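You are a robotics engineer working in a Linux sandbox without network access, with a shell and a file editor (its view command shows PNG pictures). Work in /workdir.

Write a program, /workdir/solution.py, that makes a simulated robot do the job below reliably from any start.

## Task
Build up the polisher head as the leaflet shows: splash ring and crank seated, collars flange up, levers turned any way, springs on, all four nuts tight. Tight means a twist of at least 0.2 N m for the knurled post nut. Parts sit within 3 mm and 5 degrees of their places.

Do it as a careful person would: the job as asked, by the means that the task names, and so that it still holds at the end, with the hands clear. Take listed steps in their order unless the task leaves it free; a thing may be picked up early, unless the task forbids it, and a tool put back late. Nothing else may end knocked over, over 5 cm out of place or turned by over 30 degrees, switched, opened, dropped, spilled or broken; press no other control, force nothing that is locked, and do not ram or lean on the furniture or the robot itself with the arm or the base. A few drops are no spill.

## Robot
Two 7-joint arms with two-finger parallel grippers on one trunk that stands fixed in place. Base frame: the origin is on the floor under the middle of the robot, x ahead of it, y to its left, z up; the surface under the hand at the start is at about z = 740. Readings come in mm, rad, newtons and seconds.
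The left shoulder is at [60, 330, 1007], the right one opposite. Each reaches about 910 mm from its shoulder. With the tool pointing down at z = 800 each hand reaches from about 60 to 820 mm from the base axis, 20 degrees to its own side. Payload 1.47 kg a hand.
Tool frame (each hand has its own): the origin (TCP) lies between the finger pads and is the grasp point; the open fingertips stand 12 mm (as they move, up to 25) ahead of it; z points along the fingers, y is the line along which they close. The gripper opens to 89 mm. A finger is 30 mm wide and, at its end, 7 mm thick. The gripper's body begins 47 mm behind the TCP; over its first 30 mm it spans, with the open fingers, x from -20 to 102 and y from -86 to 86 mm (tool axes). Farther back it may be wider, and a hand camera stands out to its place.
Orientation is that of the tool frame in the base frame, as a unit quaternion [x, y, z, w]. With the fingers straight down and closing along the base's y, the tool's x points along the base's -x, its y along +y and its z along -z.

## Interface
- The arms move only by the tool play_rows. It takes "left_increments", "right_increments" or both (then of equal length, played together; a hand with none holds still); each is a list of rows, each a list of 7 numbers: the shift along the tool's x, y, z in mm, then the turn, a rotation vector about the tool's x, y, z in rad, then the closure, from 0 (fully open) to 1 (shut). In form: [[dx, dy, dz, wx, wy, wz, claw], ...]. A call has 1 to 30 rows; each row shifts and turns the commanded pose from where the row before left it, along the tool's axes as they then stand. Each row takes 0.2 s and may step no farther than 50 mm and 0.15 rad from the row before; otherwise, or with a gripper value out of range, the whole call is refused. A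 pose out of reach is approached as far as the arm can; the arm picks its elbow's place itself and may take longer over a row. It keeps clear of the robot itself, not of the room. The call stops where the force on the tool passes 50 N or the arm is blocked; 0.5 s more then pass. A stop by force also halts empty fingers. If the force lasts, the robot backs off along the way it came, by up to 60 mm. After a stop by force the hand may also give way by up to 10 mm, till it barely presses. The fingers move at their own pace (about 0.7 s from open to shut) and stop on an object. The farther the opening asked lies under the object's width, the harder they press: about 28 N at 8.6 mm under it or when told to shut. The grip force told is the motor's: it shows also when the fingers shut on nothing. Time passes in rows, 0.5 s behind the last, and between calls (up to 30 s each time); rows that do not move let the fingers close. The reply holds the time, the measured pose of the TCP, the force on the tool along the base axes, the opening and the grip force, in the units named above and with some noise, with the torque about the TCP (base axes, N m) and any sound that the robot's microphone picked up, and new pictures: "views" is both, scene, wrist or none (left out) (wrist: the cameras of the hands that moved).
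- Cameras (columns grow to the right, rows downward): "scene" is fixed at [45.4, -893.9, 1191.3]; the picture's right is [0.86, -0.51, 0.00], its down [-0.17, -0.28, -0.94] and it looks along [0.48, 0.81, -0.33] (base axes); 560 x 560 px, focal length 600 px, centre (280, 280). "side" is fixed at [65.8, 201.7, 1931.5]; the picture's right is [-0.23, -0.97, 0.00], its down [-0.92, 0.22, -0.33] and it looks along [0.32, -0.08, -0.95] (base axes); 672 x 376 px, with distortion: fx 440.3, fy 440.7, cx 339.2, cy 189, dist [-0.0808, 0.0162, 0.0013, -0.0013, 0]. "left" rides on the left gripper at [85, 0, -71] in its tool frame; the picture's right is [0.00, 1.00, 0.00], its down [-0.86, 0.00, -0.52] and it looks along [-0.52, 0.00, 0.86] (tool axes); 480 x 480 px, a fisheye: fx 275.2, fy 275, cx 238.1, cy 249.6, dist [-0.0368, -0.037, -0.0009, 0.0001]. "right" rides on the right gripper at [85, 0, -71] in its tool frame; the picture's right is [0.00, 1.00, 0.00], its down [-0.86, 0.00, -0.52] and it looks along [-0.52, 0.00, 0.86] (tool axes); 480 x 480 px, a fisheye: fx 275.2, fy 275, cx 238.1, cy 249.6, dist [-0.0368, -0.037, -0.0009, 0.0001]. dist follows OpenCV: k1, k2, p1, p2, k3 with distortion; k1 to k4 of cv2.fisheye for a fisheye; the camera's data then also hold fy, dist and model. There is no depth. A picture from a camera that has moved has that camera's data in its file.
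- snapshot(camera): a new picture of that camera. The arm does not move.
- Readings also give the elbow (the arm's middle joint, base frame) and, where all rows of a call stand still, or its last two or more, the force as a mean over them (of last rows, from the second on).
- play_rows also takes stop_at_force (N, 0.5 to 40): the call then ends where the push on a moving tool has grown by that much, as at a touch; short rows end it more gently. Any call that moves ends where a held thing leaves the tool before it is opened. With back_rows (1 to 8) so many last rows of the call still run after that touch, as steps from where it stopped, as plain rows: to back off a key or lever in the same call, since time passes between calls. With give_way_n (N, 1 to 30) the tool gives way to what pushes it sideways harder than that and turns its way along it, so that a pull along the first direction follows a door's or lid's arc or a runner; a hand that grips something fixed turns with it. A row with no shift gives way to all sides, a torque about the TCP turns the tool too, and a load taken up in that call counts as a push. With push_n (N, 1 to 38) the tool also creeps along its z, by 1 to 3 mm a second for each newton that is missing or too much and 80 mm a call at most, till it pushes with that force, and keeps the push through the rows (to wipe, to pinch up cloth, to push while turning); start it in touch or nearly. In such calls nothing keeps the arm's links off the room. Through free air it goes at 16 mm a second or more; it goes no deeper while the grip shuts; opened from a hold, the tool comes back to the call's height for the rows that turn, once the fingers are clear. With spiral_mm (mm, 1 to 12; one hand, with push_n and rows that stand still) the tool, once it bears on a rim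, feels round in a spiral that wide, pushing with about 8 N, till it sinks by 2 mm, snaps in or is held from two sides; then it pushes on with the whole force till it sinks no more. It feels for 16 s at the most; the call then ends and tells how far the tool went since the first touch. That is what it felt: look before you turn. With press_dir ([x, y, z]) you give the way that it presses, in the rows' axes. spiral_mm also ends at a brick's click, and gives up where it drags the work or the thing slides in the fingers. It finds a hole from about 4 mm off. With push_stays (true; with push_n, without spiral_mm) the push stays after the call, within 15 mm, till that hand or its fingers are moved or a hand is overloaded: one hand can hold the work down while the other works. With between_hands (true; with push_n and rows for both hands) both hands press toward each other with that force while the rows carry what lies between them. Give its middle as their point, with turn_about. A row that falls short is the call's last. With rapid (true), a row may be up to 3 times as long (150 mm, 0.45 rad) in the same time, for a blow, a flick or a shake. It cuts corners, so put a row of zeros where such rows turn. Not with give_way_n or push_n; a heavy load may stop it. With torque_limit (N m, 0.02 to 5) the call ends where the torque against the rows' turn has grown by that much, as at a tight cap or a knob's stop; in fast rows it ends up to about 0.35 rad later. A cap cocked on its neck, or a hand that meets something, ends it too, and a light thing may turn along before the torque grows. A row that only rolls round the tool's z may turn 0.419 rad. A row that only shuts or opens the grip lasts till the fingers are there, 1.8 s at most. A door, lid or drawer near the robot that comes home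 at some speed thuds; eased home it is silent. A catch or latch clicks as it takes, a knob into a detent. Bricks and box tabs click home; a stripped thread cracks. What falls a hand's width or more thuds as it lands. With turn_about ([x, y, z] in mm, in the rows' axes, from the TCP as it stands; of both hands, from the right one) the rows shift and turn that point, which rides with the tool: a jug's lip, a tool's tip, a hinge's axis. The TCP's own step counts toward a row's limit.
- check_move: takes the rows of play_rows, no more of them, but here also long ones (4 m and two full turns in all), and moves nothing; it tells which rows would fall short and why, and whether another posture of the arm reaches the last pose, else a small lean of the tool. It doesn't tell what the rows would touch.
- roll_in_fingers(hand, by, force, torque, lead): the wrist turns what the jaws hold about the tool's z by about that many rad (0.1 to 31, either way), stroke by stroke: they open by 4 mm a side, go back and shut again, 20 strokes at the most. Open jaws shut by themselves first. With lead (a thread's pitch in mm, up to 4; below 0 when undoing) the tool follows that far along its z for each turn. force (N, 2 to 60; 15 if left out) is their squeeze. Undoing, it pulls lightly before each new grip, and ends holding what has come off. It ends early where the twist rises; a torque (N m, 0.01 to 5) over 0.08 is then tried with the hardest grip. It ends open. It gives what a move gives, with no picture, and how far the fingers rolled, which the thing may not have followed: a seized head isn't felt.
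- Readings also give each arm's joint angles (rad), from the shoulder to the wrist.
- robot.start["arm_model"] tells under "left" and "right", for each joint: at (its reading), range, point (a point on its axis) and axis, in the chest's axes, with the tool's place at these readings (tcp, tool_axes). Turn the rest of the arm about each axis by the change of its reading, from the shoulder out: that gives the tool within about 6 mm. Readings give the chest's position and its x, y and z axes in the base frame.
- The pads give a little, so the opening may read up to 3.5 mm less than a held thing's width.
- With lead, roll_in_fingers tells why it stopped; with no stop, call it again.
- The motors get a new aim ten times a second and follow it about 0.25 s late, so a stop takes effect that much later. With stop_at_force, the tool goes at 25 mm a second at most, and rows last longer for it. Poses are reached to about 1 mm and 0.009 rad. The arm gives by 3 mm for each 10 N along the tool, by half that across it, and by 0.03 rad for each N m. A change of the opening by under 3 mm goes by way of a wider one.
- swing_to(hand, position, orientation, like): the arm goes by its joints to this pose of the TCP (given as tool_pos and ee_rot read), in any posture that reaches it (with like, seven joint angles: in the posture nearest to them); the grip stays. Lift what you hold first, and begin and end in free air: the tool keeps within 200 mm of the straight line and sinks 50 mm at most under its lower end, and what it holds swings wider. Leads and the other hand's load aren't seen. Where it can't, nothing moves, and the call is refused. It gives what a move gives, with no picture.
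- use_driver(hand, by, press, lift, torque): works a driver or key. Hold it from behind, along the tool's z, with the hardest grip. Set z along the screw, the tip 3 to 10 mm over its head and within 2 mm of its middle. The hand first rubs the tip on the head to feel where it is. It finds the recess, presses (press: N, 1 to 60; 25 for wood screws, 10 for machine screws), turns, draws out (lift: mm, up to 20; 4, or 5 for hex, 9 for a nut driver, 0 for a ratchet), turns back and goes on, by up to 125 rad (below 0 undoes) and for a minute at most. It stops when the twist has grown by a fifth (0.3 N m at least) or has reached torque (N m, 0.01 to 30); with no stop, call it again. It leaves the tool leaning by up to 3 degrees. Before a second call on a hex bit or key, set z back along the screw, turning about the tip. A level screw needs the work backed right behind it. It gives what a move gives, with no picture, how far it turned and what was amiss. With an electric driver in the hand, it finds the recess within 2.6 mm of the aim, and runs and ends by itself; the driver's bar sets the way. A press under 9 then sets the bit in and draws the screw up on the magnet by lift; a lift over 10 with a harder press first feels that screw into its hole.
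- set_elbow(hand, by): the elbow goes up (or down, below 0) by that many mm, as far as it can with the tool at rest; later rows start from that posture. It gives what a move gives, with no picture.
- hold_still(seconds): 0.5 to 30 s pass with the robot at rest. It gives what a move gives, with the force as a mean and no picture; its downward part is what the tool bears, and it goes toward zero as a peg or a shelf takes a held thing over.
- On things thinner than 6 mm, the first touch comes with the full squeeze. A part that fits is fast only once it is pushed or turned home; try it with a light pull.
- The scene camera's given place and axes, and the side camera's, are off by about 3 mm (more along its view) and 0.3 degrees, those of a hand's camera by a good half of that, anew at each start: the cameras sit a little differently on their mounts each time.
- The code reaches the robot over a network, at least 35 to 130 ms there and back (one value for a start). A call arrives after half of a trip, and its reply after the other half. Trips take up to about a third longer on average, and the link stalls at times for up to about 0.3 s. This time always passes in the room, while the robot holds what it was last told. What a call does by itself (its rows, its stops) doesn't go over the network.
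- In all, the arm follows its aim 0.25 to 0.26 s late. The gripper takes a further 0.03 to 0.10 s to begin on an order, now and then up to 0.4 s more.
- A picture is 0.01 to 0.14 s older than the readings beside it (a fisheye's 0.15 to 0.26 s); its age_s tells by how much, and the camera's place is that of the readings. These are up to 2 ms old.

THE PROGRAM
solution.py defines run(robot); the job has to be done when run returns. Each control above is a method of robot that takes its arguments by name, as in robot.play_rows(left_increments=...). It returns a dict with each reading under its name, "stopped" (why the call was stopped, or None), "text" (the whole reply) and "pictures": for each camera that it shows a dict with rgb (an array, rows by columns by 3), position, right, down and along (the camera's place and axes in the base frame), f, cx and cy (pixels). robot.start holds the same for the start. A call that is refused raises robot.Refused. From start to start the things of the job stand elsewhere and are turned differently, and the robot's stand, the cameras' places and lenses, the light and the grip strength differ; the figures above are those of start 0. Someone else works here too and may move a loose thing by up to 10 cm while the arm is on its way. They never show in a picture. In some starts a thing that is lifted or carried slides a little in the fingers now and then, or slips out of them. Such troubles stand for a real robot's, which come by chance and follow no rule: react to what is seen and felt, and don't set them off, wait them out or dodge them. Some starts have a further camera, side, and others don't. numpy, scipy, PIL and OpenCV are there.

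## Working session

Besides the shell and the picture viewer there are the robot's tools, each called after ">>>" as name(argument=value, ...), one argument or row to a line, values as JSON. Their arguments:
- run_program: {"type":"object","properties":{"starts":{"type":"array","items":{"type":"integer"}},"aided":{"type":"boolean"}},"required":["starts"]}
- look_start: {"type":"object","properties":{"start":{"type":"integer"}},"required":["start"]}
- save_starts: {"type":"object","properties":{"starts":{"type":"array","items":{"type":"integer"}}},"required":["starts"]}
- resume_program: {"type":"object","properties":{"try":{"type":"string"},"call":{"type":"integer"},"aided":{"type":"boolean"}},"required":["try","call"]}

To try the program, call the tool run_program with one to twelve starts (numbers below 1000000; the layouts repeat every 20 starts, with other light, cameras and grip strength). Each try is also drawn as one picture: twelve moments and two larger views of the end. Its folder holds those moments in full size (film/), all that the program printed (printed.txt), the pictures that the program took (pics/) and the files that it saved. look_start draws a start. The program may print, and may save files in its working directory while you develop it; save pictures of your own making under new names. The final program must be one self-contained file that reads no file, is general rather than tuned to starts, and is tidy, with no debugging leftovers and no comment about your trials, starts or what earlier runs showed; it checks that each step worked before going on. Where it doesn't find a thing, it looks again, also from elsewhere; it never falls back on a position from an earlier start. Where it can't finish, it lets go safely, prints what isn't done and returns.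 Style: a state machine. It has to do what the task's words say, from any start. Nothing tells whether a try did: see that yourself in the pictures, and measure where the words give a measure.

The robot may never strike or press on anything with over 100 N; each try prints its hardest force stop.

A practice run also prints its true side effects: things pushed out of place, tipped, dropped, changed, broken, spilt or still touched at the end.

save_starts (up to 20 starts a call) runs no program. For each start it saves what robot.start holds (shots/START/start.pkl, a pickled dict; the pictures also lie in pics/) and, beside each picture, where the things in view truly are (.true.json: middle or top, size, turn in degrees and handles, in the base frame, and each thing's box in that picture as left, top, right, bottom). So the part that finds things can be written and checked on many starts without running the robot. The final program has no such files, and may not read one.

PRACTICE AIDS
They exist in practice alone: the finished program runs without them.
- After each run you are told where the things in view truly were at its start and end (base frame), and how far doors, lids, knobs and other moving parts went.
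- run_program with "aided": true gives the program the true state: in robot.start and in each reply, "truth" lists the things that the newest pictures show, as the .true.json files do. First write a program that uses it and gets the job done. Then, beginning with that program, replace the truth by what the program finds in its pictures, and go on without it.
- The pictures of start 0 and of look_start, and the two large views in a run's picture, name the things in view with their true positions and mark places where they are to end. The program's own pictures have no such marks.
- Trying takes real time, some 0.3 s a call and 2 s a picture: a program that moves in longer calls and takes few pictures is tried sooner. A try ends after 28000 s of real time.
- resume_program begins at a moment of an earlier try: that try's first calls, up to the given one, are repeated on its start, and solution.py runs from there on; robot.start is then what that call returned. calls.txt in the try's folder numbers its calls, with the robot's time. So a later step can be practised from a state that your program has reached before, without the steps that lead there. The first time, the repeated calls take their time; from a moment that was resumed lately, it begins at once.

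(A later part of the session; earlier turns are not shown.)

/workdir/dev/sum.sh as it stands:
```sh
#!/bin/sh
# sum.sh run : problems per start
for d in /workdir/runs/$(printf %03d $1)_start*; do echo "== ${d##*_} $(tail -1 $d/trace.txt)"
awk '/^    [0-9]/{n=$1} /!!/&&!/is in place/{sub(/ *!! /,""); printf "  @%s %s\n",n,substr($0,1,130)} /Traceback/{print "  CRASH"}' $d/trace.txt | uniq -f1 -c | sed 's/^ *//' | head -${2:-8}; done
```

>>> run_program(
  starts=[40,44,45,46,47,52,58,11,15,16,42,48],
  aided=true,
)

```text
start 40: the program ran to its end; ended at 1082 s after 499 calls; force stops 0; side effects: none; picture: runs/023_start40/film.png
truly, at the start (base frame, mm): splash ring middle [459.0, 384.0, 748.0], turned 77.0 degrees; orbit crank middle [526.0, 575.0, 753.0], turned 32.0 degrees; post collar middle [287.0, 389.0, 755.0], turned -12.0 degrees; loose clamp lever middle [699.0, -215.0, 751.0], turned 150.0 degrees; pressure spring middle [324.0, 149.0, 749.0], turned 165.0 degrees; post collar middle [305.0, 206.0, 755.0], turned -178.0 degrees; loose clamp lever middle [304.0, -58.0, 751.0], turned -82.0 degrees; pressure spring middle [287.0, 58.0, 749.0], turned -119.0 degrees; post collar middle [299.0, 453.0, 755.0], turned 6.0 degrees; loose clamp lever middle [394.0, -275.0, 751.0], turned -95.0 degrees; pressure spring middle [623.0, -148.0, 749.0], turned 5.0 degrees; post collar middle [297.0, 295.0, 755.0], turned -155.0 degrees; loose clamp lever middle [584.0, -432.0, 751.0], turned -35.0 degrees; pressure spring middle [446.0, -139.0, 749.0], turned 173.0 degrees; knurled post nut middle [366.0, -127.0, 748.0], turned 147.0 degrees; knurled post nut middle [484.0, -344.0, 748.0], turned -100.0 degrees
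truly, at the end (base frame, mm): splash ring middle [473.0, 70.0, 794.0], turned 19.0 degrees; orbit crank middle [472.0, 70.0, 805.0], turned -88.0 degrees; post collar middle [566.0, 164.0, 801.0], turned -37.0 degrees; loose clamp lever middle [553.0, -15.0, 828.0], turned 133.0 degrees; pressure spring middle [378.0, -25.0, 844.0], turned 146.0 degrees; post collar middle [378.0, 164.0, 801.0], turned -178.0 degrees; loose clamp lever middle [557.0, 151.0, 828.0], turned -137.0 degrees; pressure spring middle [567.0, 164.0, 844.0], turned -90.0 degrees; post collar middle [566.0, -24.0, 801.0], turned -53.0 degrees; loose clamp lever middle [387.0, -11.0, 828.0], turned 44.0 degrees; pressure spring middle [567.0, -24.0, 844.0], turned 22.0 degrees; post collar middle [378.0, -24.0, 801.0], turned 159.0 degrees; loose clamp lever middle [392.0, 155.0, 828.0], turned -45.0 degrees; pressure spring middle [378.0, 164.0, 844.0], turned -156.0 degrees; knurled post nut middle [566.0, -24.0, 861.0], turned 122.0 degrees; knurled post nut middle [566.0, 164.0, 861.0], turned -59.0 degrees

start 44: the program ran to its end; ended at 1094 s after 508 calls; force stops 0; side effects: none; picture: runs/023_start44/film.png
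truly, at the start (base frame, mm): splash ring middle [699.0, 220.0, 748.0], turned -66.0 degrees; orbit crank middle [640.0, 453.0, 753.0], turned -51.0 degrees; post collar middle [369.0, 19.0, 755.0], turned -98.0 degrees; loose clamp lever middle [675.0, -356.0, 751.0], turned 38.0 degrees; pressure spring middle [415.0, -216.0, 749.0], turned 109.0 degrees; post collar middle [386.0, 128.0, 755.0], turned -103.0 degrees; loose clamp lever middle [647.0, -225.0, 751.0], turned 70.0 degrees; pressure spring middle [392.0, -468.0, 749.0], turned -19.0 degrees; post collar middle [390.0, 335.0, 755.0], turned -2.0 degrees; loose clamp lever middle [594.0, -515.0, 751.0], turned 61.0 degrees; pressure spring middle [684.0, -512.0, 749.0], turned -40.0 degrees; post collar middle [490.0, 210.0, 755.0], turned -27.0 degrees; loose clamp lever middle [385.0, -352.0, 751.0], turned -102.0 degrees; pressure spring middle [494.0, -231.0, 749.0], turned 122.0 degrees; knurled post nut middle [372.0, -220.0, 748.0], turned -174.0 degrees; knurled post nut middle [365.0, -114.0, 748.0], turned -6.0 degrees
truly, at the end (base frame, mm): splash ring middle [522.0, -29.0, 794.0], turned -22.0 degrees; orbit crank middle [522.0, -30.0, 805.0], turned -88.0 degrees; post collar middle [616.0, 64.0, 801.0], turned -93.0 degrees; loose clamp lever middle [607.0, 50.0, 828.0], turned -134.0 degrees; pressure spring middle [428.0, -125.0, 844.0], turned 123.0 degrees; post collar middle [428.0, -125.0, 801.0], turned -118.0 degrees; loose clamp lever middle [603.0, -115.0, 828.0], turned 133.0 degrees; pressure spring middle [427.0, 64.0, 844.0], turned 53.0 degrees; post collar middle [616.0, -124.0, 801.0], turned -69.0 degrees; loose clamp lever middle [437.0, -111.0, 828.0],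 turned 43.0 degrees; pressure spring middle [616.0, 64.0, 844.0], turned 4.0 degrees; post collar middle [428.0, 64.0, 801.0], turned -43.0 degrees; loose clamp lever middle [441.0, 55.0, 828.0], turned -47.0 degrees; pressure spring middle [617.0, -124.0, 844.0], turned 120.0 degrees; knurled post nut middle [428.0, 64.0, 861.0], turned -171.0 degrees; knurled post nut middle [428.0, -124.0, 861.0], turned -45.0 degrees

start 45: the program ran to its end; ended at 1182 s after 558 calls; force stops 0; side effects: none; picture: runs/023_start45/film.png
truly, at the start (base frame, mm): splash ring middle [630.0, 217.0, 748.0], turned 162.0 degrees; orbit crank middle [325.0, 469.0, 753.0], turned 155.0 degrees; post collar middle [331.0, 203.0, 755.0], turned -155.0 degrees; loose clamp lever middle [543.0, -259.0, 751.0], turned 170.0 degrees; pressure spring middle [596.0, 71.0, 749.0], turned 80.0 degrees; post collar middle [243.0, 179.0, 755.0], turned 54.0 degrees; loose clamp lever middle [558.0, -341.0, 751.0], turned 60.0 degrees; pressure spring middle [607.0, -164.0, 749.0], turned -78.0 degrees; post collar middle [370.0, 342.0, 755.0], turned -153.0 degrees; loose clamp lever middle [237.0, -401.0, 751.0], turned -93.0 degrees; pressure spring middle [343.0, -233.0, 749.0], turned 148.0 degrees; post collar middle [346.0, 130.0, 755.0], turned -88.0 degrees; loose clamp lever middle [362.0, -397.0, 751.0], turned -152.0 degrees; pressure spring middle [344.0, -462.0, 749.0], turned 57.0 degrees; knurled post nut middle [269.0, 111.0, 748.0], turned -122.0 degrees; knurled post nut middle [249.0, 20.0, 748.0], turned 111.0 degrees
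truly, at the end (base frame, mm): splash ring middle [423.0, -29.0, 794.0], turned 117.0 degrees; orbit crank middle [422.0, -30.0, 805.0], turned -90.0 degrees; post collar middle [328.0, -124.0, 801.0], turned 178.0 degrees; loose clamp lever middle [343.0, 58.0, 828.0], turned -33.0 degrees; pressure spring middle [328.0, -125.0, 844.0], turned 51.0 degrees; post collar middle [328.0, 64.0, 801.0], turned 33.0 degrees; loose clamp lever middle [503.0, -115.0, 828.0], turned 134.0 degrees; pressure spring middle [516.0, -125.0, 844.0], turned -78.0 degrees; post collar middle [516.0, -124.0, 801.0], turned 160.0 degrees; loose clamp lever middle [337.0, -111.0, 828.0], turned 45.0 degrees; pressure spring middle [327.0, 64.0, 844.0], turned 164.0 degrees; post collar middle [516.0, 64.0, 801.0], turned -86.0 degrees; loose clamp lever middle [507.0, 50.0, 828.0], turned -136.0 degrees; pressure spring middle [516.0, 65.0, 844.0], turned 127.0 degrees; knurled post nut middle [516.0, -124.0, 861.0], turned -148.0 degrees; knurled post nut middle [328.0, -124.0, 861.0], turned 58.0 degrees

start 46: the program ran to its end; ended at 1039 s after 475 calls; force stops 0; side effects: none; picture: runs/023_start46/film.png
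truly, at the start (base frame, mm): splash ring middle [549.0, 475.0, 748.0], turned 91.0 degrees; orbit crank middle [350.0, 627.0, 753.0], turned -167.0 degrees; post collar middle [267.0, 479.0, 755.0], turned -72.0 degrees; loose clamp lever middle [259.0, 43.0, 751.0], turned -74.0 degrees; pressure spring middle [239.0, -27.0, 749.0], turned 167.0 degrees; post collar middle [545.0, 681.0, 755.0], turned 7.0 degrees; loose clamp lever middle [494.0, -32.0, 764.0], turned -2.0 degrees; pressure spring middle [375.0, -111.0, 749.0], turned 138.0 degrees; post collar middle [414.0, 519.0, 755.0], turned 0.0 degrees; loose clamp lever middle [464.0, -271.0, 751.0], turned 80.0 degrees; pressure spring middle [414.0, 71.0, 749.0], turned 4.0 degrees; post collar middle [490.0, 616.0, 755.0], turned -124.0 degrees; loose clamp lever middle [573.0, -268.0, 751.0], turned 143.0 degrees; pressure spring middle [250.0, -103.0, 749.0], turned -107.0 degrees; knurled post nut middle [608.0, 197.0, 748.0], turned 101.0 degrees; knurled post nut middle [336.0, 51.0, 748.0], turned 55.0 degrees
truly, at the end (base frame, mm): splash ring middle [422.0, 219.0, 794.0], turned 60.0 degrees; orbit crank middle [422.0, 220.0, 805.0], turned -90.0 degrees; post collar middle [328.0, 314.0, 801.0], turned -102.0 degrees; loose clamp lever middle [508.0, 300.0, 828.0], turned -134.0 degrees; pressure spring middle [516.0, 125.0, 844.0], turned 152.0 degrees; post collar middle [328.0, 126.0, 801.0], turned -71.0 degrees; loose clamp lever middle [342.0, 305.0, 828.0], turned -46.0 degrees; pressure spring middle [327.0, 125.0, 844.0], turned 167.0 degrees; post collar middle [516.0, 314.0, 801.0], turned -14.0 degrees; loose clamp lever middle [502.0, 134.0, 828.0], turned 135.0 degrees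; pressure spring middle [516.0, 314.0, 844.0], turned 33.0 degrees; post collar middle [516.0, 126.0, 801.0], turned 173.0 degrees; loose clamp lever middle [337.0, 139.0, 828.0], turned 43.0 degrees; pressure spring middle [327.0, 314.0, 844.0], turned -47.0 degrees; knurled post nut middle [516.0, 314.0, 861.0], turned 91.0 degrees; knurled post nut middle [328.0, 314.0, 861.0], turned 76.0 degrees

start 47: the program ran to its end; ended at 1113 s after 516 calls; force stops 0; side effects: none; picture: runs/023_start47/film.png
truly, at the start (base frame, mm): splash ring middle [558.0, 240.0, 748.0], turned -8.0 degrees; orbit crank middle [537.0, 402.0, 753.0], turned -112.0 degrees; post collar middle [354.0, 277.0, 755.0], turned 129.0 degrees; loose clamp lever middle [334.0, -284.0, 751.0], turned 136.0 degrees; pressure spring middle [268.0, -284.0, 749.0], turned -100.0 degrees; post collar middle [270.0, 286.0, 755.0], turned -88.0 degrees; loose clamp lever middle [347.0, -513.0, 751.0], turned 75.0 degrees; pressure spring middle [277.0, -82.0, 749.0], turned 176.0 degrees; post collar middle [286.0, 353.0, 755.0], turned 138.0 degrees; loose clamp lever middle [521.0, -263.0, 757.0], turned 3.0 degrees; pressure spring middle [599.0, -273.0, 749.0], turned 141.0 degrees; post collar middle [246.0, 464.0, 755.0], turned 67.0 degrees; loose clamp lever middle [574.0, -405.0, 751.0], turned 147.0 degrees; pressure spring middle [386.0, -182.0, 749.0], turned -29.0 degrees; knurled post nut middle [245.0, -217.0, 748.0], turned 98.0 degrees; knurled post nut middle [332.0, -180.0, 748.0], turned -122.0 degrees
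truly, at the end (base frame, mm): splash ring middle [423.0, -30.0, 794.0], turned -52.0 degrees; orbit crank middle [422.0, -30.0, 805.0], turned -90.0 degrees; post collar middle [328.0, -124.0, 801.0], turned 79.0 degrees; loose clamp lever middle [335.0, 49.0, 828.0], turned -75.0 degrees; pressure spring middle [328.0, -125.0, 844.0], turned -100.0 degrees; post collar middle [328.0, 64.0, 801.0], turned -102.0 degrees; loose clamp lever middle [333.0, -109.0, 828.0], turned 60.0 degrees; pressure spring middle [328.0, 64.0, 844.0], turned -178.0 degrees; post collar middle [516.0, -124.0, 801.0], turned 92.0 degrees; loose clamp lever middle [502.0, -116.0, 828.0], turned 134.0 degrees; pressure spring middle [517.0, -124.0, 844.0], turned 157.0 degrees; post collar middle [516.0, 64.0, 801.0], turned 9.0 degrees; loose clamp lever middle [507.0, 50.0, 828.0], turned -136.0 degrees; pressure spring middle [516.0, 64.0, 844.0], turned -15.0 degrees; knurled post nut middle [328.0, -124.0, 861.0], turned 74.0 degrees; knurled post nut middle [328.0, 64.0, 861.0], turned -156.0 degrees

start 52: the program ran to its end; ended at 1083 s after 494 calls; force stops 0; side effects: none; picture: runs/023_start52/film.png
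truly, at the start (base frame, mm): splash ring middle [508.0, 375.0, 748.0], turned 84.0 degrees; orbit crank middle [289.0, 321.0, 753.0], turned -61.0 degrees; post collar middle [247.0, 175.0, 755.0], turned -129.0 degrees; loose clamp lever middle [574.0, -81.0, 751.0], turned -98.0 degrees; pressure spring middle [257.0, -93.0, 749.0], turned 67.0 degrees; post collar middle [266.0, 43.0, 755.0], turned -129.0 degrees; loose clamp lever middle [485.0, -394.0, 751.0], turned -150.0 degrees; pressure spring middle [381.0, -185.0, 749.0], turned -7.0 degrees; post collar middle [336.0, 434.0, 755.0], turned 16.0 degrees; loose clamp lever middle [248.0, -369.0, 751.0], turned -97.0 degrees; pressure spring middle [602.0, -262.0, 749.0], turned 109.0 degrees; post collar middle [281.0, 509.0, 755.0], turned 19.0 degrees; loose clamp lever middle [427.0, -26.0, 754.0], turned -128.0 degrees; pressure spring middle [313.0, -206.0, 749.0], turned -101.0 degrees; knurled post nut middle [332.0, -46.0, 748.0], turned 99.0 degrees; knurled post nut middle [341.0, -122.0, 748.0], turned 161.0 degrees
truly, at the end (base frame, mm): splash ring middle [422.0, 119.0, 794.0], turned 54.0 degrees; orbit crank middle [422.0, 120.0, 805.0], turned -92.0 degrees; post collar middle [328.0, 214.0, 801.0], turned -115.0 degrees; loose clamp lever middle [503.0, 35.0, 828.0], turned 133.0 degrees; pressure spring middle [517.0, 26.0, 844.0], turned 51.0 degrees; post collar middle [328.0, 25.0, 801.0], turned -130.0 degrees; loose clamp lever middle [337.0, 40.0, 828.0], turned 45.0 degrees; pressure spring middle [516.0, 214.0, 844.0], turned 46.0 degrees; post collar middle [516.0, 214.0, 801.0], turned -22.0 degrees; loose clamp lever middle [342.0, 205.0, 828.0], turned -44.0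 degrees; pressure spring middle [328.0, 25.0, 844.0], turned 154.0 degrees; post collar middle [516.0, 26.0, 801.0], turned -51.0 degrees; loose clamp lever middle [509.0, 199.0, 828.0], turned -128.0 degrees; pressure spring middle [327.0, 214.0, 844.0], turned -55.0 degrees; knurled post nut middle [516.0, 214.0, 861.0], turned 122.0 degrees; knurled post nut middle [516.0, 26.0, 861.0], turned 139.0 degrees

start 58: the program ran to its end; ended at 1113 s after 502 calls; force stops 0; side effects: none; picture: runs/023_start58/film.png
truly, at the start (base frame, mm): splash ring middle [558.0, 311.0, 748.0], turned 0.0 degrees; orbit crank middle [618.0, 472.0, 753.0], turned -154.0 degrees; post collar middle [245.0, 454.0, 755.0], turned 44.0 degrees; loose clamp lever middle [247.0, 36.0, 751.0], turned 69.0 degrees; pressure spring middle [506.0, -467.0, 749.0], turned 32.0 degrees; post collar middle [252.0, 167.0, 755.0], turned 45.0 degrees; loose clamp lever middle [494.0, -232.0, 764.0], turned -2.0 degrees; pressure spring middle [280.0, -390.0, 749.0], turned 80.0 degrees; post collar middle [412.0, 284.0, 755.0], turned 172.0 degrees; loose clamp lever middle [493.0, -301.0, 764.0], turned 2.0 degrees; pressure spring middle [580.0, -413.0, 749.0], turned 101.0 degrees; post collar middle [337.0, 386.0, 755.0], turned -37.0 degrees; loose clamp lever middle [374.0, -256.0, 751.0], turned 99.0 degrees; pressure spring middle [571.0, -170.0, 749.0], turned -111.0 degrees; knurled post nut middle [361.0, -138.0, 748.0], turned 29.0 degrees; knurled post nut middle [242.0, -238.0, 748.0], turned -119.0 degrees
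truly, at the end (base frame, mm): splash ring middle [421.0, 20.0, 794.0], turned -32.0 degrees; orbit crank middle [422.0, 20.0, 805.0], turned -91.0 degrees; post collar middle [328.0, 114.0, 801.0], turned -27.0 degrees; loose clamp lever middle [337.0, -61.0, 828.0], turned 44.0 degrees; pressure spring middle [327.0, 114.0, 844.0], turned 105.0 degrees; post collar middle [328.0, -74.0, 801.0], turned 35.0 degrees; loose clamp lever middle [515.0, 98.0, 828.0], turned -108.0 degrees; pressure spring middle [328.0, -75.0, 844.0], turned 138.0 degrees; post collar middle [516.0, 114.0, 801.0], turned 158.0 degrees; loose clamp lever middle [502.0, -65.0, 828.0], turned 134.0 degrees; pressure spring middle [516.0, -74.0, 844.0], turned 144.0 degrees; post collar middle [516.0, -74.0, 801.0], turned -87.0 degrees; loose clamp lever middle [341.0, 105.0, 828.0], turned -48.0 degrees; pressure spring middle [516.0, 114.0, 844.0], turned -69.0 degrees; knurled post nut middle [516.0, -74.0, 861.0], turned 5.0 degrees; knurled post nut middle [328.0, -74.0, 861.0], turned -128.0 degrees

start 11: the program ran to its end; ended at 1115 s after 515 calls; force stops 0; side effects: none; picture: runs/023_start11/film.png
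truly, at the start (base frame, mm): splash ring middle [533.0, 322.0, 748.0], turned 101.0 degrees; orbit crank middle [546.0, 535.0, 753.0], turned -160.0 degrees; post collar middle [381.0, 395.0, 755.0], turned 27.0 degrees; loose clamp lever middle [399.0, -255.0, 751.0], turned -13.0 degrees; pressure spring middle [603.0, -85.0, 749.0], turned 92.0 degrees; post collar middle [375.0, 494.0, 755.0], turned 10.0 degrees; loose clamp lever middle [539.0, -234.0, 763.0], turned 175.0 degrees; pressure spring middle [296.0, -151.0, 749.0], turned -173.0 degrees; post collar middle [470.0, 527.0, 755.0], turned -91.0 degrees; loose clamp lever middle [491.0, -443.0, 751.0], turned -75.0 degrees; pressure spring middle [474.0, -76.0, 749.0], turned 178.0 degrees; post collar middle [295.0, 241.0, 755.0], turned -33.0 degrees; loose clamp lever middle [679.0, -347.0, 751.0], turned -141.0 degrees; pressure spring middle [287.0, 21.0, 749.0], turned -12.0 degrees; knurled post nut middle [421.0, -433.0, 748.0], turned -18.0 degrees; knurled post nut middle [392.0, -312.0, 748.0], turned -115.0 degrees
truly, at the end (base frame, mm): splash ring middle [472.0, 70.0, 794.0], turned 65.0 degrees; orbit crank middle [472.0, 70.0, 805.0], turned -91.0 degrees; post collar middle [566.0, 164.0, 801.0], turned -6.0 degrees; loose clamp lever middle [552.0, -15.0, 828.0], turned 134.0 degrees; pressure spring middle [566.0, -25.0, 844.0], turned 92.0 degrees; post collar middle [378.0, 164.0, 801.0], turned -50.0 degrees; loose clamp lever middle [391.0, 155.0, 828.0], turned -46.0 degrees; pressure spring middle [378.0, -25.0, 844.0], turned -157.0 degrees; post collar middle [566.0, -24.0, 801.0], turned -151.0 degrees; loose clamp lever middle [557.0, 150.0, 828.0], turned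 -135.0 degrees; pressure spring middle [377.0, 164.0, 844.0], turned -154.0 degrees; post collar middle [378.0, -25.0, 801.0], turned -72.0 degrees; loose clamp lever middle [390.0, -14.0, 828.0], turned 29.0 degrees; pressure spring middle [566.0, 164.0, 844.0], turned 17.0 degrees; knurled post nut middle [378.0, -24.0, 861.0], turned 19.0 degrees; knurled post nut middle [566.0, -24.0, 861.0], turned -105.0 degrees

start 15: the program ran to its end; ended at 1846 s after 755 calls; force stops 0; side effects: none; picture: runs/023_start15/film.png
truly, at the start (base frame, mm): splash ring middle [453.0, 218.0, 748.0], turned -98.0 degrees; orbit crank middle [547.0, 488.0, 753.0], turned -26.0 degrees; post collar middle [496.0, 377.0, 755.0], turned 120.0 degrees; loose clamp lever middle [592.0, -282.0, 751.0], turned -139.0 degrees; pressure spring middle [530.0, -190.0, 749.0], turned 61.0 degrees; post collar middle [329.0, 362.0, 755.0], turned 118.0 degrees; loose clamp lever middle [488.0, -342.0, 763.0], turned -50.0 degrees; pressure spring middle [312.0, -299.0, 749.0], turned -56.0 degrees; post collar middle [291.0, 187.0, 755.0], turned 107.0 degrees; loose clamp lever middle [322.0, -456.0, 751.0], turned -81.0 degrees; pressure spring middle [257.0, -339.0, 749.0], turned 36.0 degrees; post collar middle [383.0, 419.0, 755.0], turned 91.0 degrees; loose clamp lever middle [483.0, -492.0, 754.0], turned -28.0 degrees; pressure spring middle [250.0, -432.0, 749.0], turned 83.0 degrees; knurled post nut middle [268.0, -218.0, 748.0], turned -14.0 degrees; knurled post nut middle [423.0, -432.0, 748.0], turned -94.0 degrees
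truly, at the end (base frame, mm): splash ring middle [422.0, -29.0, 794.0], turned -127.0 degrees; orbit crank middle [422.0, -30.0, 805.0], turned -91.0 degrees; post collar middle [520.0, 150.0, 754.0], turned -105.0 degrees; loose clamp lever middle [592.0, -282.0, 751.0], turned -139.0 degrees; pressure spring middle [530.0, -190.0, 749.0], turned 61.0 degrees; post collar middle [516.0, 64.0, 801.0], turned 89.0 degrees; loose clamp lever middle [488.0, -342.0, 763.0], turned -50.0 degrees; pressure spring middle [312.0, -299.0, 749.0], turned -56.0 degrees; post collar middle [328.0, 64.0, 801.0], turned 93.0 degrees; loose clamp lever middle [322.0, -456.0, 751.0], turned -81.0 degrees; pressure spring middle [257.0, -339.0, 749.0], turned 36.0 degrees; post collar middle [516.0, -124.0, 801.0], turned 29.0 degrees; loose clamp lever middle [483.0, -492.0, 754.0], turned -28.0 degrees; pressure spring middle [250.0, -432.0, 749.0], turned 83.0 degrees; knurled post nut middle [268.0, -218.0, 748.0], turned -14.0 degrees; knurled post nut middle [423.0, -432.0, 748.0], turned -94.0 degrees

start 16: the program ran to its end; ended at 1033 s after 499 calls; force stops 0; side effects: none; picture: runs/023_start16/film.png
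truly, at the start (base frame, mm): splash ring middle [602.0, 266.0, 748.0], turned -91.0 degrees; orbit crank middle [677.0, 430.0, 753.0], turned -102.0 degrees; post collar middle [448.0, 267.0, 755.0], turned -40.0 degrees; loose clamp lever middle [356.0, -231.0, 751.0], turned -162.0 degrees; pressure spring middle [299.0, 29.0, 749.0], turned -180.0 degrees; post collar middle [308.0, -45.0, 755.0], turned 153.0 degrees; loose clamp lever middle [658.0, -268.0, 751.0], turned -120.0 degrees; pressure spring middle [647.0, -109.0, 749.0], turned 2.0 degrees; post collar middle [334.0, 194.0, 755.0], turned 113.0 degrees; loose clamp lever middle [466.0, -156.0, 751.0], turned 44.0 degrees; pressure spring middle [424.0, -468.0, 749.0], turned -27.0 degrees; post collar middle [536.0, 397.0, 755.0], turned -89.0 degrees; loose clamp lever middle [563.0, -488.0, 751.0], turned 131.0 degrees; pressure spring middle [327.0, -406.0, 749.0], turned -79.0 degrees; knurled post nut middle [349.0, -338.0, 748.0], turned -153.0 degrees; knurled post nut middle [289.0, -149.0, 748.0], turned 159.0 degrees
truly, at the end (base frame, mm): splash ring middle [473.0, 20.0, 794.0], turned -122.0 degrees; orbit crank middle [472.0, 20.0, 805.0], turned -94.0 degrees; post collar middle [566.0, 114.0, 801.0], turned -55.0 degrees; loose clamp lever middle [383.0, -59.0, 828.0], turned 59.0 degrees; pressure spring middle [378.0, -75.0, 844.0], turned 165.0 degrees; post collar middle [378.0, 114.0, 801.0], turned -172.0 degrees; loose clamp lever middle [557.0, 100.0, 828.0], turned -138.0 degrees; pressure spring middle [566.0, 114.0, 844.0], turned 18.0 degrees; post collar middle [378.0, -75.0, 801.0], turned 81.0 degrees; loose clamp lever middle [390.0, 103.0, 828.0], turned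 -53.0 degrees; pressure spring middle [378.0, 114.0, 844.0], turned 43.0 degrees; post collar middle [566.0, -75.0, 801.0], turned -133.0 degrees; loose clamp lever middle [553.0, -65.0, 828.0], turned 133.0 degrees; pressure spring middle [566.0, -75.0, 844.0], turned -34.0 degrees; knurled post nut middle [566.0, 114.0, 861.0], turned -129.0 degrees; knurled post nut middle [378.0, 114.0, 861.0], turned 148.0 degrees

start 42: the program ran to its end; ended at 1131 s after 511 calls; force stops 0; side effects: none; picture: runs/023_start42/film.png
truly, at the start (base frame, mm): splash ring middle [534.0, 347.0, 748.0], turned 5.0 degrees; orbit crank middle [356.0, 363.0, 753.0], turned 39.0 degrees; post collar middle [357.0, 230.0, 755.0], turned 59.0 degrees; loose clamp lever middle [649.0, -41.0, 751.0], turned -91.0 degrees; pressure spring middle [572.0, -92.0, 749.0], turned 111.0 degrees; post collar middle [295.0, 137.0, 755.0], turned 176.0 degrees; loose clamp lever middle [544.0, -182.0, 764.0], turned -2.0 degrees; pressure spring middle [286.0, -66.0, 749.0], turned -16.0 degrees; post collar middle [429.0, 541.0, 755.0], turned -75.0 degrees; loose clamp lever middle [673.0, -273.0, 751.0], turned 160.0 degrees; pressure spring middle [445.0, -81.0, 749.0], turned -78.0 degrees; post collar middle [506.0, 575.0, 755.0], turned 88.0 degrees; loose clamp lever middle [743.0, -369.0, 751.0], turned -91.0 degrees; pressure spring middle [357.0, -89.0, 749.0], turned -62.0 degrees; knurled post nut middle [388.0, -433.0, 748.0], turned 115.0 degrees; knurled post nut middle [459.0, -307.0, 748.0], turned -95.0 degrees
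truly, at the end (base frame, mm): splash ring middle [472.0, 69.0, 794.0], turned -26.0 degrees; orbit crank middle [472.0, 70.0, 805.0], turned -89.0 degrees; post collar middle [378.0, -24.0, 801.0], turned 28.0 degrees; loose clamp lever middle [558.0, 150.0, 828.0], turned -134.0 degrees; pressure spring middle [377.0, -25.0, 844.0], turned 91.0 degrees; post collar middle [378.0, 164.0, 801.0], turned -170.0 degrees; loose clamp lever middle [552.0, -16.0, 828.0], turned 135.0 degrees; pressure spring middle [377.0, 164.0, 844.0], turned 12.0 degrees; post collar middle [566.0, 163.0, 801.0], turned -110.0 degrees; loose clamp lever middle [392.0, 156.0, 828.0], turned -43.0 degrees; pressure spring middle [566.0, 164.0, 844.0], turned -48.0 degrees; post collar middle [566.0, -25.0, 801.0], turned 20.0 degrees; loose clamp lever middle [392.0, -17.0, 828.0], turned 14.0 degrees; pressure spring middle [566.0, -25.0, 844.0], turned -49.0 degrees; knurled post nut middle [566.0, 164.0, 861.0], turned 174.0 degrees; knurled post nut middle [566.0, -24.0, 861.0], turned -99.0 degrees

start 48: the program ran to its end; ended at 1056 s after 485 calls; force stops 0; side effects: none; picture: runs/023_start48/film.png
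truly, at the start (base frame, mm): splash ring middle [629.0, 299.0, 748.0], turned 108.0 degrees; orbit crank middle [429.0, 523.0, 753.0], turned -72.0 degrees; post collar middle [335.0, 307.0, 755.0], turned 89.0 degrees; loose clamp lever middle [621.0, -228.0, 751.0], turned -174.0 degrees; pressure spring middle [379.0, -147.0, 749.0], turned -2.0 degrees; post collar middle [356.0, 432.0, 755.0], turned -105.0 degrees; loose clamp lever middle [650.0, -393.0, 751.0], turned 105.0 degrees; pressure spring middle [293.0, -148.0, 749.0], turned 68.0 degrees; post collar middle [393.0, 264.0, 755.0], turned 7.0 degrees; loose clamp lever middle [624.0, -300.0, 751.0], turned 4.0 degrees; pressure spring middle [264.0, -81.0, 749.0], turned -64.0 degrees; post collar middle [466.0, 407.0, 755.0], turned -70.0 degrees; loose clamp lever middle [486.0, -160.0, 751.0], turned -98.0 degrees; pressure spring middle [465.0, -488.0, 749.0], turned 12.0 degrees; knurled post nut middle [318.0, -32.0, 748.0], turned 42.0 degrees; knurled post nut middle [449.0, -330.0, 748.0], turned -141.0 degrees
truly, at the end (base frame, mm): splash ring middle [472.0, 19.0, 794.0], turned 77.0 degrees; orbit crank middle [472.0, 20.0, 805.0], turned -94.0 degrees; post collar middle [566.0, 114.0, 801.0], turned 71.0 degrees; loose clamp lever middle [557.0, 100.0, 828.0], turned -136.0 degrees; pressure spring middle [566.0, -75.0, 844.0], turned 6.0 degrees; post collar middle [378.0, 114.0, 801.0], turned -159.0 degrees; loose clamp lever middle [392.0, 105.0, 828.0], turned -45.0 degrees; pressure spring middle [377.0, 114.0, 844.0], turned 99.0 degrees; post collar middle [378.0, -74.0, 801.0], turned -31.0 degrees; loose clamp lever middle [552.0, -66.0, 828.0], turned 135.0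 degrees; pressure spring middle [377.0, -74.0, 844.0], turned -49.0 degrees; post collar middle [566.0, -75.0, 801.0], turned -124.0 degrees; loose clamp lever middle [386.0, -61.0, 828.0], turned 44.0 degrees; pressure spring middle [566.0, 114.0, 844.0], turned 73.0 degrees; knurled post nut middle [378.0, -74.0, 861.0], turned 2.0 degrees; knurled post nut middle [566.0, -74.0, 861.0], turned -132.0 degrees
```

```bash
cd /workdir; sh dev/sum.sh 23 14 | cut -c1-200
```

```text
== start11 real 1990 cpu 39 mem 209
1   @20 carry: the left hand did not get to its aim: stopped in row 9 (left hand): the held thing left the tool; the commanded pose is now
1   @159 carry: the right hand did not get to its aim: stopped in row 2 (right hand): the held thing left the tool; the commanded pose is n
1   @240 a spring is not where it was
1   @515 the polisher head is built up
== start15 real 2211 cpu 109 mem 174
1   @66 carry: the left hand did not get to its aim: stopped in row 17 (left hand): the held thing left the tool; the commanded pose is no
1   @373 grasp: the right hand did not get to its aim: stopped in row 4 (right hand): the held thing left the tool; the commanded pose is n
1   @755 not done: 1 x collar to put on, 4 x lever to put on, 4 x spring to put on, 4 x nut to put on
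== start16 real 1983 cpu 32 mem 173
1   @499 the polisher head is built up
== start40 real 2090 cpu 44 mem 173
2   @14 a splash ring is not where it was
1   @72 a collar is not where it seemed to be
1   @420 no way was found to pick up a nut
1   @499 the polisher head is built up
== start42 real 2045 cpu 49 mem 209
1   @511 the polisher head is built up
== start44 real 2031 cpu 42 mem 174
1   @508 the polisher head is built up
== start45 real 2076 cpu 50 mem 175
1   @118 carry: the right hand did not get to its aim: stopped in row 9 (right hand): the held thing left the tool; the commanded pose is n
1   @228 a spring is not where it was
1   @285 carry: the left hand did not get to its aim: stopped in row 1 (left hand): the held thing left the tool; the commanded pose is now
1   @366 carry: the right hand did not get to its aim: stopped in row 1 (right hand): the held thing left the tool; the commanded pose is n
1   @558 the polisher head is built up
== start46 real 1974 cpu 34 mem 209
1   @475 the polisher head is built up
== start47 real 2063 cpu 49 mem 173
1   @63 a collar is not where it seemed to be
1   @516 the polisher head is built up
== start48 real 1968 cpu 41 mem 211
1   @485 the polisher head is built up
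== start52 real 1990 cpu 43 mem 174
1   @198 carry: the left hand did not get to its aim: stopped in row 10 (left hand): the held thing left the tool; the commanded pose is no
1   @494 the polisher head is built up
== start58 real 2158 cpu 36 mem 210
1   @33 a crank is not where it was
1   @502 the polisher head is built up
```

```bash
cd /workdir; cat dev/st.sh dev/tr.sh dev/vi.py; sh dev/st.sh 23 15 60 130 170 | head -70
```

```text
#!/bin/sh
# st.sh run start [from to]: states only
awk -v a=${3:-0} -v b=${4:-99999} '/^    [0-9]/{n=$1} n>=a&&n<=b&&!/^    [0-9]/&&!/^(choose|grasp|  held|  cpu|put_aside|set_down|carry)/{print n, $0}' /workdir/runs/$(printf %03d $1)_start$2/trace.txt | sed 's/  */ /g; s/\. / /g' | cut -c1-${5:-130}
#!/bin/sh
# tr.sh run start from to  (call numbers)
f=/workdir/runs/$(printf %03d $1)_start$2/trace.txt
awk -v a=$3 -v b=$4 '/^    [0-9]/{n=$1} n>=a&&n<=b' $f | sed "s/, / /g; s/  */ /g; s/'//g; s/stop_at_force/saf/; s/stopped in row/SR/; s/ (left hand)//; s/ (right hand)//; s/the force on the tool changed by as much.*/touch/; s/ j7 / j/" | cut -c1-${5:-150}
from off import *
# vi.py run start n1 n2 ... : crops round the part at the pictures at/after these calls
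n,s=int(sys.argv[1]),int(sys.argv[2]);C,B=hlog(n,s);P=pics(C);ims=[]
for k in map(int,sys.argv[3:]):
    d=next(d for d in P if d['n']>=k);v=hview(d);p=Part(KN[d['kind']],v.tool@Pose(*d['held']) if d['held'] else Pose(*d['part']))
    T=[t for t in d['reply'].get('truth',[]) if d['kind'] in t['name']];t=T and min(T,key=lambda t:np.linalg.norm(t['centre']-p.pose.p))
    print(d['n'],d['state'],p.pose.apply(CEN[d['kind']]),round(p.pose.tilt),t and (t['centre'],t['tilt'],t['size']))
    ims.append(crop(v,p,130,1.85,str(d['n'])))
save('a.png',grid(ims,4))
61 plan left seat [ 516.7 -124.3 816 ] tilt 0 open 45.0 square True
66 !! carry: the left hand did not get to its aim: stopped in row 17 (left hand): the held thing left the tool; the commanded pose is now the measured one
66 recover 149s collar [495.3 376.7 770 ] tilt 0 yaw 0 f0.0
69 inspect 152s collar [569.3 156.8 756.2] tilt 84 yaw 4 f0.0
71 approach 156s collar [570.9 156.6 756.2] tilt 84 yaw -1 f0.0
75 plan right MAT [532.1 145.8 765.9] tilt 60 open 40.0 square False
84 inspect 187s collar [382.8 419 770 ] tilt 0 yaw 0 f0.0
88 approach 197s collar [382.6 418.5 770 ] tilt 0 yaw 0 f0.0
90 plan left seat [ 516.7 -124.3 816 ] tilt 0 open 45.0 square True
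95 seat 212s collar [382.7 418.7 770 ] tilt 0 yaw 0 f0.0
98 let_go 221s collar [ 516.7 -124.3 816 ] tilt 0 yaw -60 f0.0
104 !! the collar is in place
104 inspect 232s collar [292.6 185.3 770 ] tilt 0 yaw 0 f0.0
106 approach 237s collar [289.6 186.5 770 ] tilt 0 yaw 0 f0.0
110 plan right seat [328.8 63.8 816 ] tilt 0 open 45.0 square True
115 seat 258s collar [291.9 187 770 ] tilt 0 yaw 0 f0.0
118 let_go 284s collar [328.8 63.8 816 ] tilt 0 yaw -15 f0.0
120 !! the collar is in place
120 inspect 288s collar [532.9 146.2 770 ] tilt 0 yaw -20 f0.5
123 approach 296s collar [540.6 143.6 756.2] tilt 84 yaw -20 f0.5
126 plan right MAT [532.1 145.8 765.9] tilt 60 open 45.0 square False
```

```bash
cd /workdir; cat dev/off.py; cat dev/x4.py
```

```text
import sys;sys.path.insert(0,'/workdir')
from main import *
import pickle,json,glob
np.set_printoptions(precision=2,suppress=True,linewidth=200)
def tool(l,h): return Pose(l[h+'_tool_pos'],Rotation.from_quat(l[h+'_ee_rot']).as_matrix())
def mkview(l,h,e=(0,0,0)): return View(l['pictures'][h],tool(l,h),l[h+'_finger_gap'],np.array(e,float))
def start(s): return pickle.load(open(f'/workdir/shots/{s}/start.pkl','rb'))
def runlog(n): return pickle.load(open(glob.glob(f'/workdir/runs/{n:03d}_*')[0]+'/log.pkl','rb'))
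def save(n,rgb): cv2.imwrite('/workdir/view/'+n,np.clip(rgb,0,255).astype(np.uint8)[...,::-1])
def grid(ims,cols):
    H=max(i.shape[0] for i in ims);W=max(i.shape[1] for i in ims)
    ims=[cv2.copyMakeBorder(np.clip(i,0,255).astype(np.uint8),0,H-i.shape[0],0,W-i.shape[1],0) for i in ims]
    while len(ims)%cols: ims.append(ims[0]*0)
    return np.vstack([np.hstack(ims[i:i+cols]) for i in range(0,len(ims),cols)])
def classes(v):
    c=v.colours;o=np.zeros(v.rgb.shape)
    for k,col in dict(mat=(0,70,0),steel=(230,230,230),wood=(160,80,30),brass=(255,230,0),blue=(0,80,255),black=(-80,-200,-60)).items(): o+=c[k][...,None]*col
    return o
def rlog(n,s): return pickle.load(open(f'/workdir/runs/{n:03d}_start{s}/log.pkl','rb'))
def truths(L):
    T={}
    for t,h,l in L:
        for th in l.get('truth',[]): T[(th['name'],tuple(th['centre']))]=th
    return list(T.values())
CEN={'splash ring':(0,0,-8),'crank':(0,0,-1.5),'collar':(0,0,-15),'lever':(17,3,-5.8),'spring':(0,0,-9),'nut':(0,0,-8)}
def report(parts,T):
    for p in sorted(parts,key=lambda p:KINDS.index(p.kind)):
        c=p.pose.apply(CEN[p.kind.name]); th=min(T,key=lambda t:np.linalg.norm(c-t['centre']))
        d=c-th['centre']
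        print('%-7s'%p.kind.name[-6:],c,'r%.0f'%p.seen_from,'tilt %.0f'%p.pose.tilt, ('err',d,'tilt',th['tilt'],'dyaw %.1f'%wrap(p.pose.yaw-th['yaw']) if p.kind.keyed else '',th['name'][-6:]) if np.linalg.norm(d)<25 else '-')
def draw(im,v,part,f=1,o=(0,0),col=(255,0,0)):
    m=Matcher(part.kind,v,None,part.pose.p); uv,_,w=m.outline(part.pose.p[None],part.pose.R[None])
    for u in uv[0][w[0]>0.05]: cv2.circle(im,tuple(int(round(c)) for c in (u-o+.5)*f-.5),max(0,int(f//4)),col,-1)
def crop(v,part,n=110,f=2.4,text=''):
    c=np.round(v.project(part.points.mean(0))).astype(int); o=c-n//2
    im=np.pad(v.rgb,((300,300),(300,300),(0,0)))[o[1]+300:o[1]+300+n,o[0]+300:o[0]+300+n]
    im=cv2.resize(im,None,fx=f,fy=f,interpolation=cv2.INTER_CUBIC); draw(im,v,part,f,o)
    cv2.putText(im,text,(3,15),0,0.5,(255,255,0),1); return im
def mkbench(vs):
    p=find_plate(vs);p=refine_plate(vs,p);ch=Chart(vs,BENCH,('grey','mat'))
    return Bench(p,find_strip(vs),find_leaflet(ch,p),find_outline(ch))
def hlog(n,s):
    """new-format log: (calls, benches)"""
    C=[];B=[]
    with open(f'/workdir/runs/{n:03d}_start{s}/log.pkl','rb') as f:
        while True:
            try: d=pickle.load(f)
            except Exception: break
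            (B if 'bench' in d else C).append(d)
    return C,B
def hview(d,err=None):
    h=d['hand'];r=dict(d['reply']);p=r['pictures'][h]
    r['pictures']={h:dict(p,rgb=cv2.imdecode(p['rgb'],1))}
    return mkview(r,h,d['err'][h] if err is None else err)
KN={k.name:k for k in KINDS}
def hbench(B,n):
    d=[b for b in B if b['n']<=n][-1]['bench'];P=lambda q:q and Pose(*q)
    b=Bench(P(d['plate']),P(d['strip']),P(d['leaflet']),d['outline'])
    b.loose=[Part(KN[k],P(q)) for k,q in d['loose']];b.placed=[Part(KN[k],P(q)) for k,q in d['placed']]
    return b
def pics(C,state=None,kind=None): return [d for d in C if d['reply']['pictures'] and state in(None,d['state']) and kind in(None,d['kind'])]
class FakeRobot:
    Refused=ValueError
    def __init__(s,st): s.start=st
    def check_move(s,**k): return {}

# ---- drop parts over the plate and record views
_carry = Job.carry
_X = dict(script=None, rng=None)
def _due(self):
    return _X["script"][0][0] if _X["script"] else None
def _record(self, kind):
    arm, plate = self.arm, self.bench.plate
    _S["state"] = "plate_view"
    self.use(min(self.arms, key=lambda arm: flat_distance(arm.shoulder, plate.p))); arm = self.arm
    arm.set_gap(arm.OPEN)
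    T = {}
    for pose in sorted((facing_down([*plate.p[:2], 950], plate.yaw + yaw) for yaw in (-90, 90)), key=lambda p: abs(arm.swing(p) - arm.swing(arm.pose))):
        v = self.travel(pose, look=True)
        for t in arm.reply["truth"]: T[tuple(t["centre"])] = t
    on = [t for t in T.values() if kind and kind.name in t["name"] and flat_distance(t["centre"], plate.p) < 200 and tuple(t["centre"]) not in _X.setdefault("seen", set())]
    _X.setdefault("seen", set()).update(T)
    print("dropped", kind and kind.name, [(plate.local(t["centre"]).round().tolist(), t["tilt"]) for t in on])
    _S["state"] = "close_view"
    for t in on[:1]:
        if t["centre"][2] > 780:
            pose = arm.swung([*t["centre"][:2], 930], np.clip(arm.swing(arm.pose), 30, 330))
            for y in (-60, 60): self.travel(arm.within_reach(pose @ Pose([0, y, 0])), look=True)
def _carry2(self):
    kind, drop = _X["script"][0]
    if not drop or self.part.kind is not kind: return _carry(self)
    arm, rng = self.arm, _X["rng"]
    for _ in range(50):
        spot = self.bench.plate.apply([*rng.uniform(-100, 100, 2), 0]); d = unit((spot - arm.pose.p) * [1, 1, 0])
        a, b = (arm.swung([*(spot + k * d)[:2], 925], np.clip(arm.swing(arm.pose), 40, 320)) for k in (-75, 45))
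        if arm.reaches(a) and arm.reaches(b): break
    else: return _carry(self)
    self.travel(a); arm.set_gap(arm.gap + 30); arm.play(arm.rows([b]) + [arm.still()] * 5)
    self.held = None; _X["script"].pop(0)
    _record(self, kind)
    return self.choose
_let_go = Job.let_go
def _let_go2(self):
    r = _let_go(self)
    if r == self.choose:
        _X["script"].pop(0)
        if self.part.kind in (CRANK, RING): _record(self, None)
    return r
Job.due, Job.carry, Job.let_go = _due, _carry2, _let_go2
_run0 = run
def run(robot):
    seed = int(abs(robot.start["left_tool_pos"][0] * 10)); _X["rng"] = np.random.default_rng(seed)
    _X["script"] = [(RING, 0), (CRANK, seed % 4 == 0), (COLLAR, 0), (COLLAR, 1), (LEVER, 1), (SPRING, 1), (COLLAR, 1), (LEVER, 1), (NUT, 1)]
    _run0(robot)
```

```bash
cd /workdir; sh dev/st.sh 23 15 130 330 130 | grep -v "^[0-9]* seat\|let_go" | head -70; sh dev/tr.sh 23 15 74 84 170
```

```text
135 inspect 323s collar [531.6 146.3 764.5] tilt 0 yaw -20 f1.0
138 approach 333s collar [542.1 141.5 756.2] tilt 84 yaw -21 f1.0
141 plan right MAT [532.1 145.8 765.9] tilt 60 open 45.0 square False
150 inspect 360s collar [533.1 146 770 ] tilt 0 yaw -20 f1.5
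154 approach 372s collar [537.6 144.2 756.2] tilt 84 yaw -22 f1.5
157 plan right MAT [532.1 145.8 765.9] tilt 60 open 45.0 square False
166 inspect 399s collar [531.9 145.8 770 ] tilt 0 yaw -20 f2.0
169 approach 409s collar [538.8 143.1 756.2] tilt 84 yaw -19 f2.0
172 plan right MAT [532.1 145.8 765.9] tilt 60 open 45.0 square False
181 inspect 437s collar [531.6 146.9 763.7] tilt 0 yaw -21 f2.5
185 approach 449s collar [540.3 143.6 756.2] tilt 84 yaw -20 f2.5
188 plan right MAT [532.1 145.8 765.9] tilt 60 open 45.0 square False
197 inspect 475s collar [532.6 147 764.8] tilt 0 yaw -19 f3.0
200 approach 485s collar [543.6 141.3 756.2] tilt 84 yaw -21 f3.0
203 plan right MAT [532.1 145.8 765.9] tilt 60 open 45.0 square False
212 inspect 511s collar [532 146.2 764.4] tilt 0 yaw -19 f3.5
216 approach 523s collar [541.4 141.9 756.2] tilt 84 yaw -22 f3.5
219 plan right MAT [532.1 145.8 765.9] tilt 60 open 45.0 square False
228 search 550s 
236 inspect 576s collar [537.1 144.9 756.2] tilt 84 yaw -17 f0.0
238 approach 579s collar [538.8 144.3 756.2] tilt 84 yaw -18 f0.0
241 plan right MAT [534 145.2 756 ] tilt 90 open 45.0 square False
250 inspect 606s collar [534.9 145.6 756.2] tilt 84 yaw -20 f0.5
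253 approach 616s collar [533.9 146.4 756.2] tilt 84 yaw -20 f0.5
256 plan right MAT [534 145.2 756 ] tilt 90 open 45.0 square False
265 inspect 643s collar [534.9 145 756.2] tilt 84 yaw -22 f1.0
268 approach 653s collar [535 145.3 756.2] tilt 84 yaw -20 f1.0
271 plan right MAT [534 145.2 756 ] tilt 90 open 45.0 square False
280 inspect 680s collar [533.8 145.6 756.2] tilt 84 yaw -20 f1.5
283 approach 690s collar [532.9 146 756.2] tilt 84 yaw -20 f1.5
286 plan right MAT [534 145.2 756 ] tilt 90 open 45.0 square False
295 inspect 716s collar [533.7 146.1 756.2] tilt 84 yaw -20 f2.0
299 approach 730s collar [533.3 146.6 756.2] tilt 84 yaw -19 f2.0
302 plan right MAT [534 145.2 756 ] tilt 90 open 45.0 square False
311 inspect 756s collar [534.1 145.1 756.2] tilt 84 yaw -20 f2.5
314 approach 766s collar [533.1 146 756.2] tilt 84 yaw -18 f2.5
317 plan right MAT [534 145.2 756 ] tilt 90 open 45.0 square False
326 inspect 793s collar [533.6 145.3 756.2] tilt 84 yaw -20 f3.0
329 approach 803s collar [533.2 145.9 756.2] tilt 84 yaw -19 f3.0
 74 168s r n30 [538.1 157.1 881.8] F [0.8 1.0 -0.2] Tz 0.02 g 39.7 j1 0.5 j1.4 
 75 169s r n4 [539.6 157.9 811.9] F [0.8 -0.7 0.4] Tz -0.01 g 39.7 j1 0.5 j1.5 PIC 
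 plan right MAT [532.1 145.8 765.9] tilt 60 open 40.0 square False
grasp 169s collar [573.1 156.1 756.2] tilt 84 yaw -0 f0.0
 76 171s r n2 [537.6 156.7 810.8] F [-0.2 0.7 -0.7] Tz -0.03 g 39.7 j1 0.5 j1.5 
 77 174s r n10 {saf: 6.0} [558.8 156.6 769.8] F [-0.3 -0.3 -0.3] Tz 0.02 g 39.7 j1 0.5 j1.5 
 78 175s r n1 [559.7 156.4 769.9] F [0.5 -0.1 -0.7] Tz 0.02 g 32.7 j1 0.5 j1.5 
 79 176s r n4 [549.5 156.2 789.3] F [0.1 -0.4 -1.0] Tz -0.01 g 32.7 j1 0.5 j1.5 
carry 176s collar [573.1 156.1 756.2] tilt 84 yaw -0 f0.0
 80 179s r n11 [516.4 152.2 818.2] F [-0.6 0.1 -0.6] Tz 0.03 g 32.7 j1 0.9 j2.1 PIC 
 held [ 6.4 -0. 18.1] d [-0.9 -0. -0.6] [-0. 0. 0.1]
set_down 179s collar [573.1 156.1 756.2] tilt 84 yaw -0 f0.0
 81 182s r n9 {saf: 6.0} [515.7 152.3 777.3] F [0.2 0.3 -0.5] Tz 0.0 g 32.7 j1 0.9 j2.2 
 82 183s r n5 {saf: 3.0} [516.1 152.3 773.4] F [-0.4 -1.0 -0.7] Tz 0.01 g 32.7 j1 0.9 j2.2 SR 5: touch
 83 184s r n1 [516.0 152.4 773.4] F [-0.6 0.2 -0.5] Tz 0.0 g 40.1 j1 0.9 j2.2 
 84 187s r n8 [477.7 166.3 808.5] F [0.4 0.0 0.5] Tz 0.01 g 40.1 j1 0.9 j2.2 
choose 187s 
inspect 187s collar [382.8 419. 770. ] tilt 0 yaw 0 f0.0
```

```bash
cd /workdir; cat dev/t19.py; cd dev; python3 t19.py 23 2>&1 | cut -c1-220
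```

```text
from off import *
np.set_printoptions(precision=0,suppress=True,linewidth=200)
import glob
for f in sorted(glob.glob('/workdir/runs/01[3-9]_start*')+glob.glob('/workdir/runs/0[2-9]*_start*')):
    n=int(f.split('/')[-1][:3]);s=int(f.split('start')[-1])
    if len(sys.argv)>1 and n!=int(sys.argv[1]): continue
    try: C,B=hlog(n,s)
    except Exception: continue
    C=[d for d in C if d['name']!='check_move']
    for i,d in enumerate(C):
        if 'left the tool' in (d['reply'].get('stopped') or ''):
            h=d['hand'];r=d['reply'];j=max(k for k in range(i) if C[k]['state']=='grasp' and C[k-1]['state']=='grasp' and C[k-1]['reply'][h+'_finger_force']<10)
            g=C[j]['reply']
            nxt=next((e for e in C[i+1:] if e['reply']['pictures']),None)
            T=[t for t in (nxt['reply'].get('truth',[]) if nxt else []) if d['kind'] in t['name'] and np.hypot(*(np.array(t['centre'][:2])-r[h+'_tool_pos'][:2]))<130]
            print(n,s,d['n'],d['kind'],'gap',g[h+'_finger_gap'],'pick',np.array(g[h+'_tool_pos']),'stop',np.array(r[h+'_tool_pos']),'dt %.1f'%(r['clock']-g['clock']),[(t['centre'],t['tilt']) for t in T])
23 11 20 splash ring gap 7.8 pick [460. 277. 770.] stop [429. 193. 913.] dt 3.6 [([475.0, 283.0, 748.0], 0)]
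23 11 159 lever gap 22.6 pick [ 486. -433.  770.] stop [ 488. -438.  802.] dt 2.3 [([493.0, -444.0, 751.0], 13)]
23 15 66 collar gap 32.4 pick [495. 376. 784.] stop [507. -27. 938.] dt 5.4 [([516.0, 64.0, 801.0], 0)]
23 15 373 collar gap 33.0 pick [519. 152. 770.] stop [510. 157. 795.] dt 2.0 [([520.0, 155.0, 754.0], 84), ([516.0, 64.0, 801.0], 0)]
23 45 118 lever gap 22.4 pick [ 556. -259.  774.] stop [ 535. -203.  916.] dt 3.6 [([620.0, -170.0, 751.0], 13)]
23 45 285 nut gap 26.6 pick [270. 111. 768.] stop [269. 111. 791.] dt 2.2 [([267.0, 110.0, 748.0], 0), ([249.0, 20.0, 748.0], 0)]
23 45 366 nut gap 26.4 pick [ 354. -282.  767.] stop [ 354. -282.  790.] dt 2.2 []
23 52 198 spring gap 20.5 pick [ 379. -183.  769.] stop [425. -56. 916.] dt 4.3 [([516.0, 26.0, 844.0], 3)]
```

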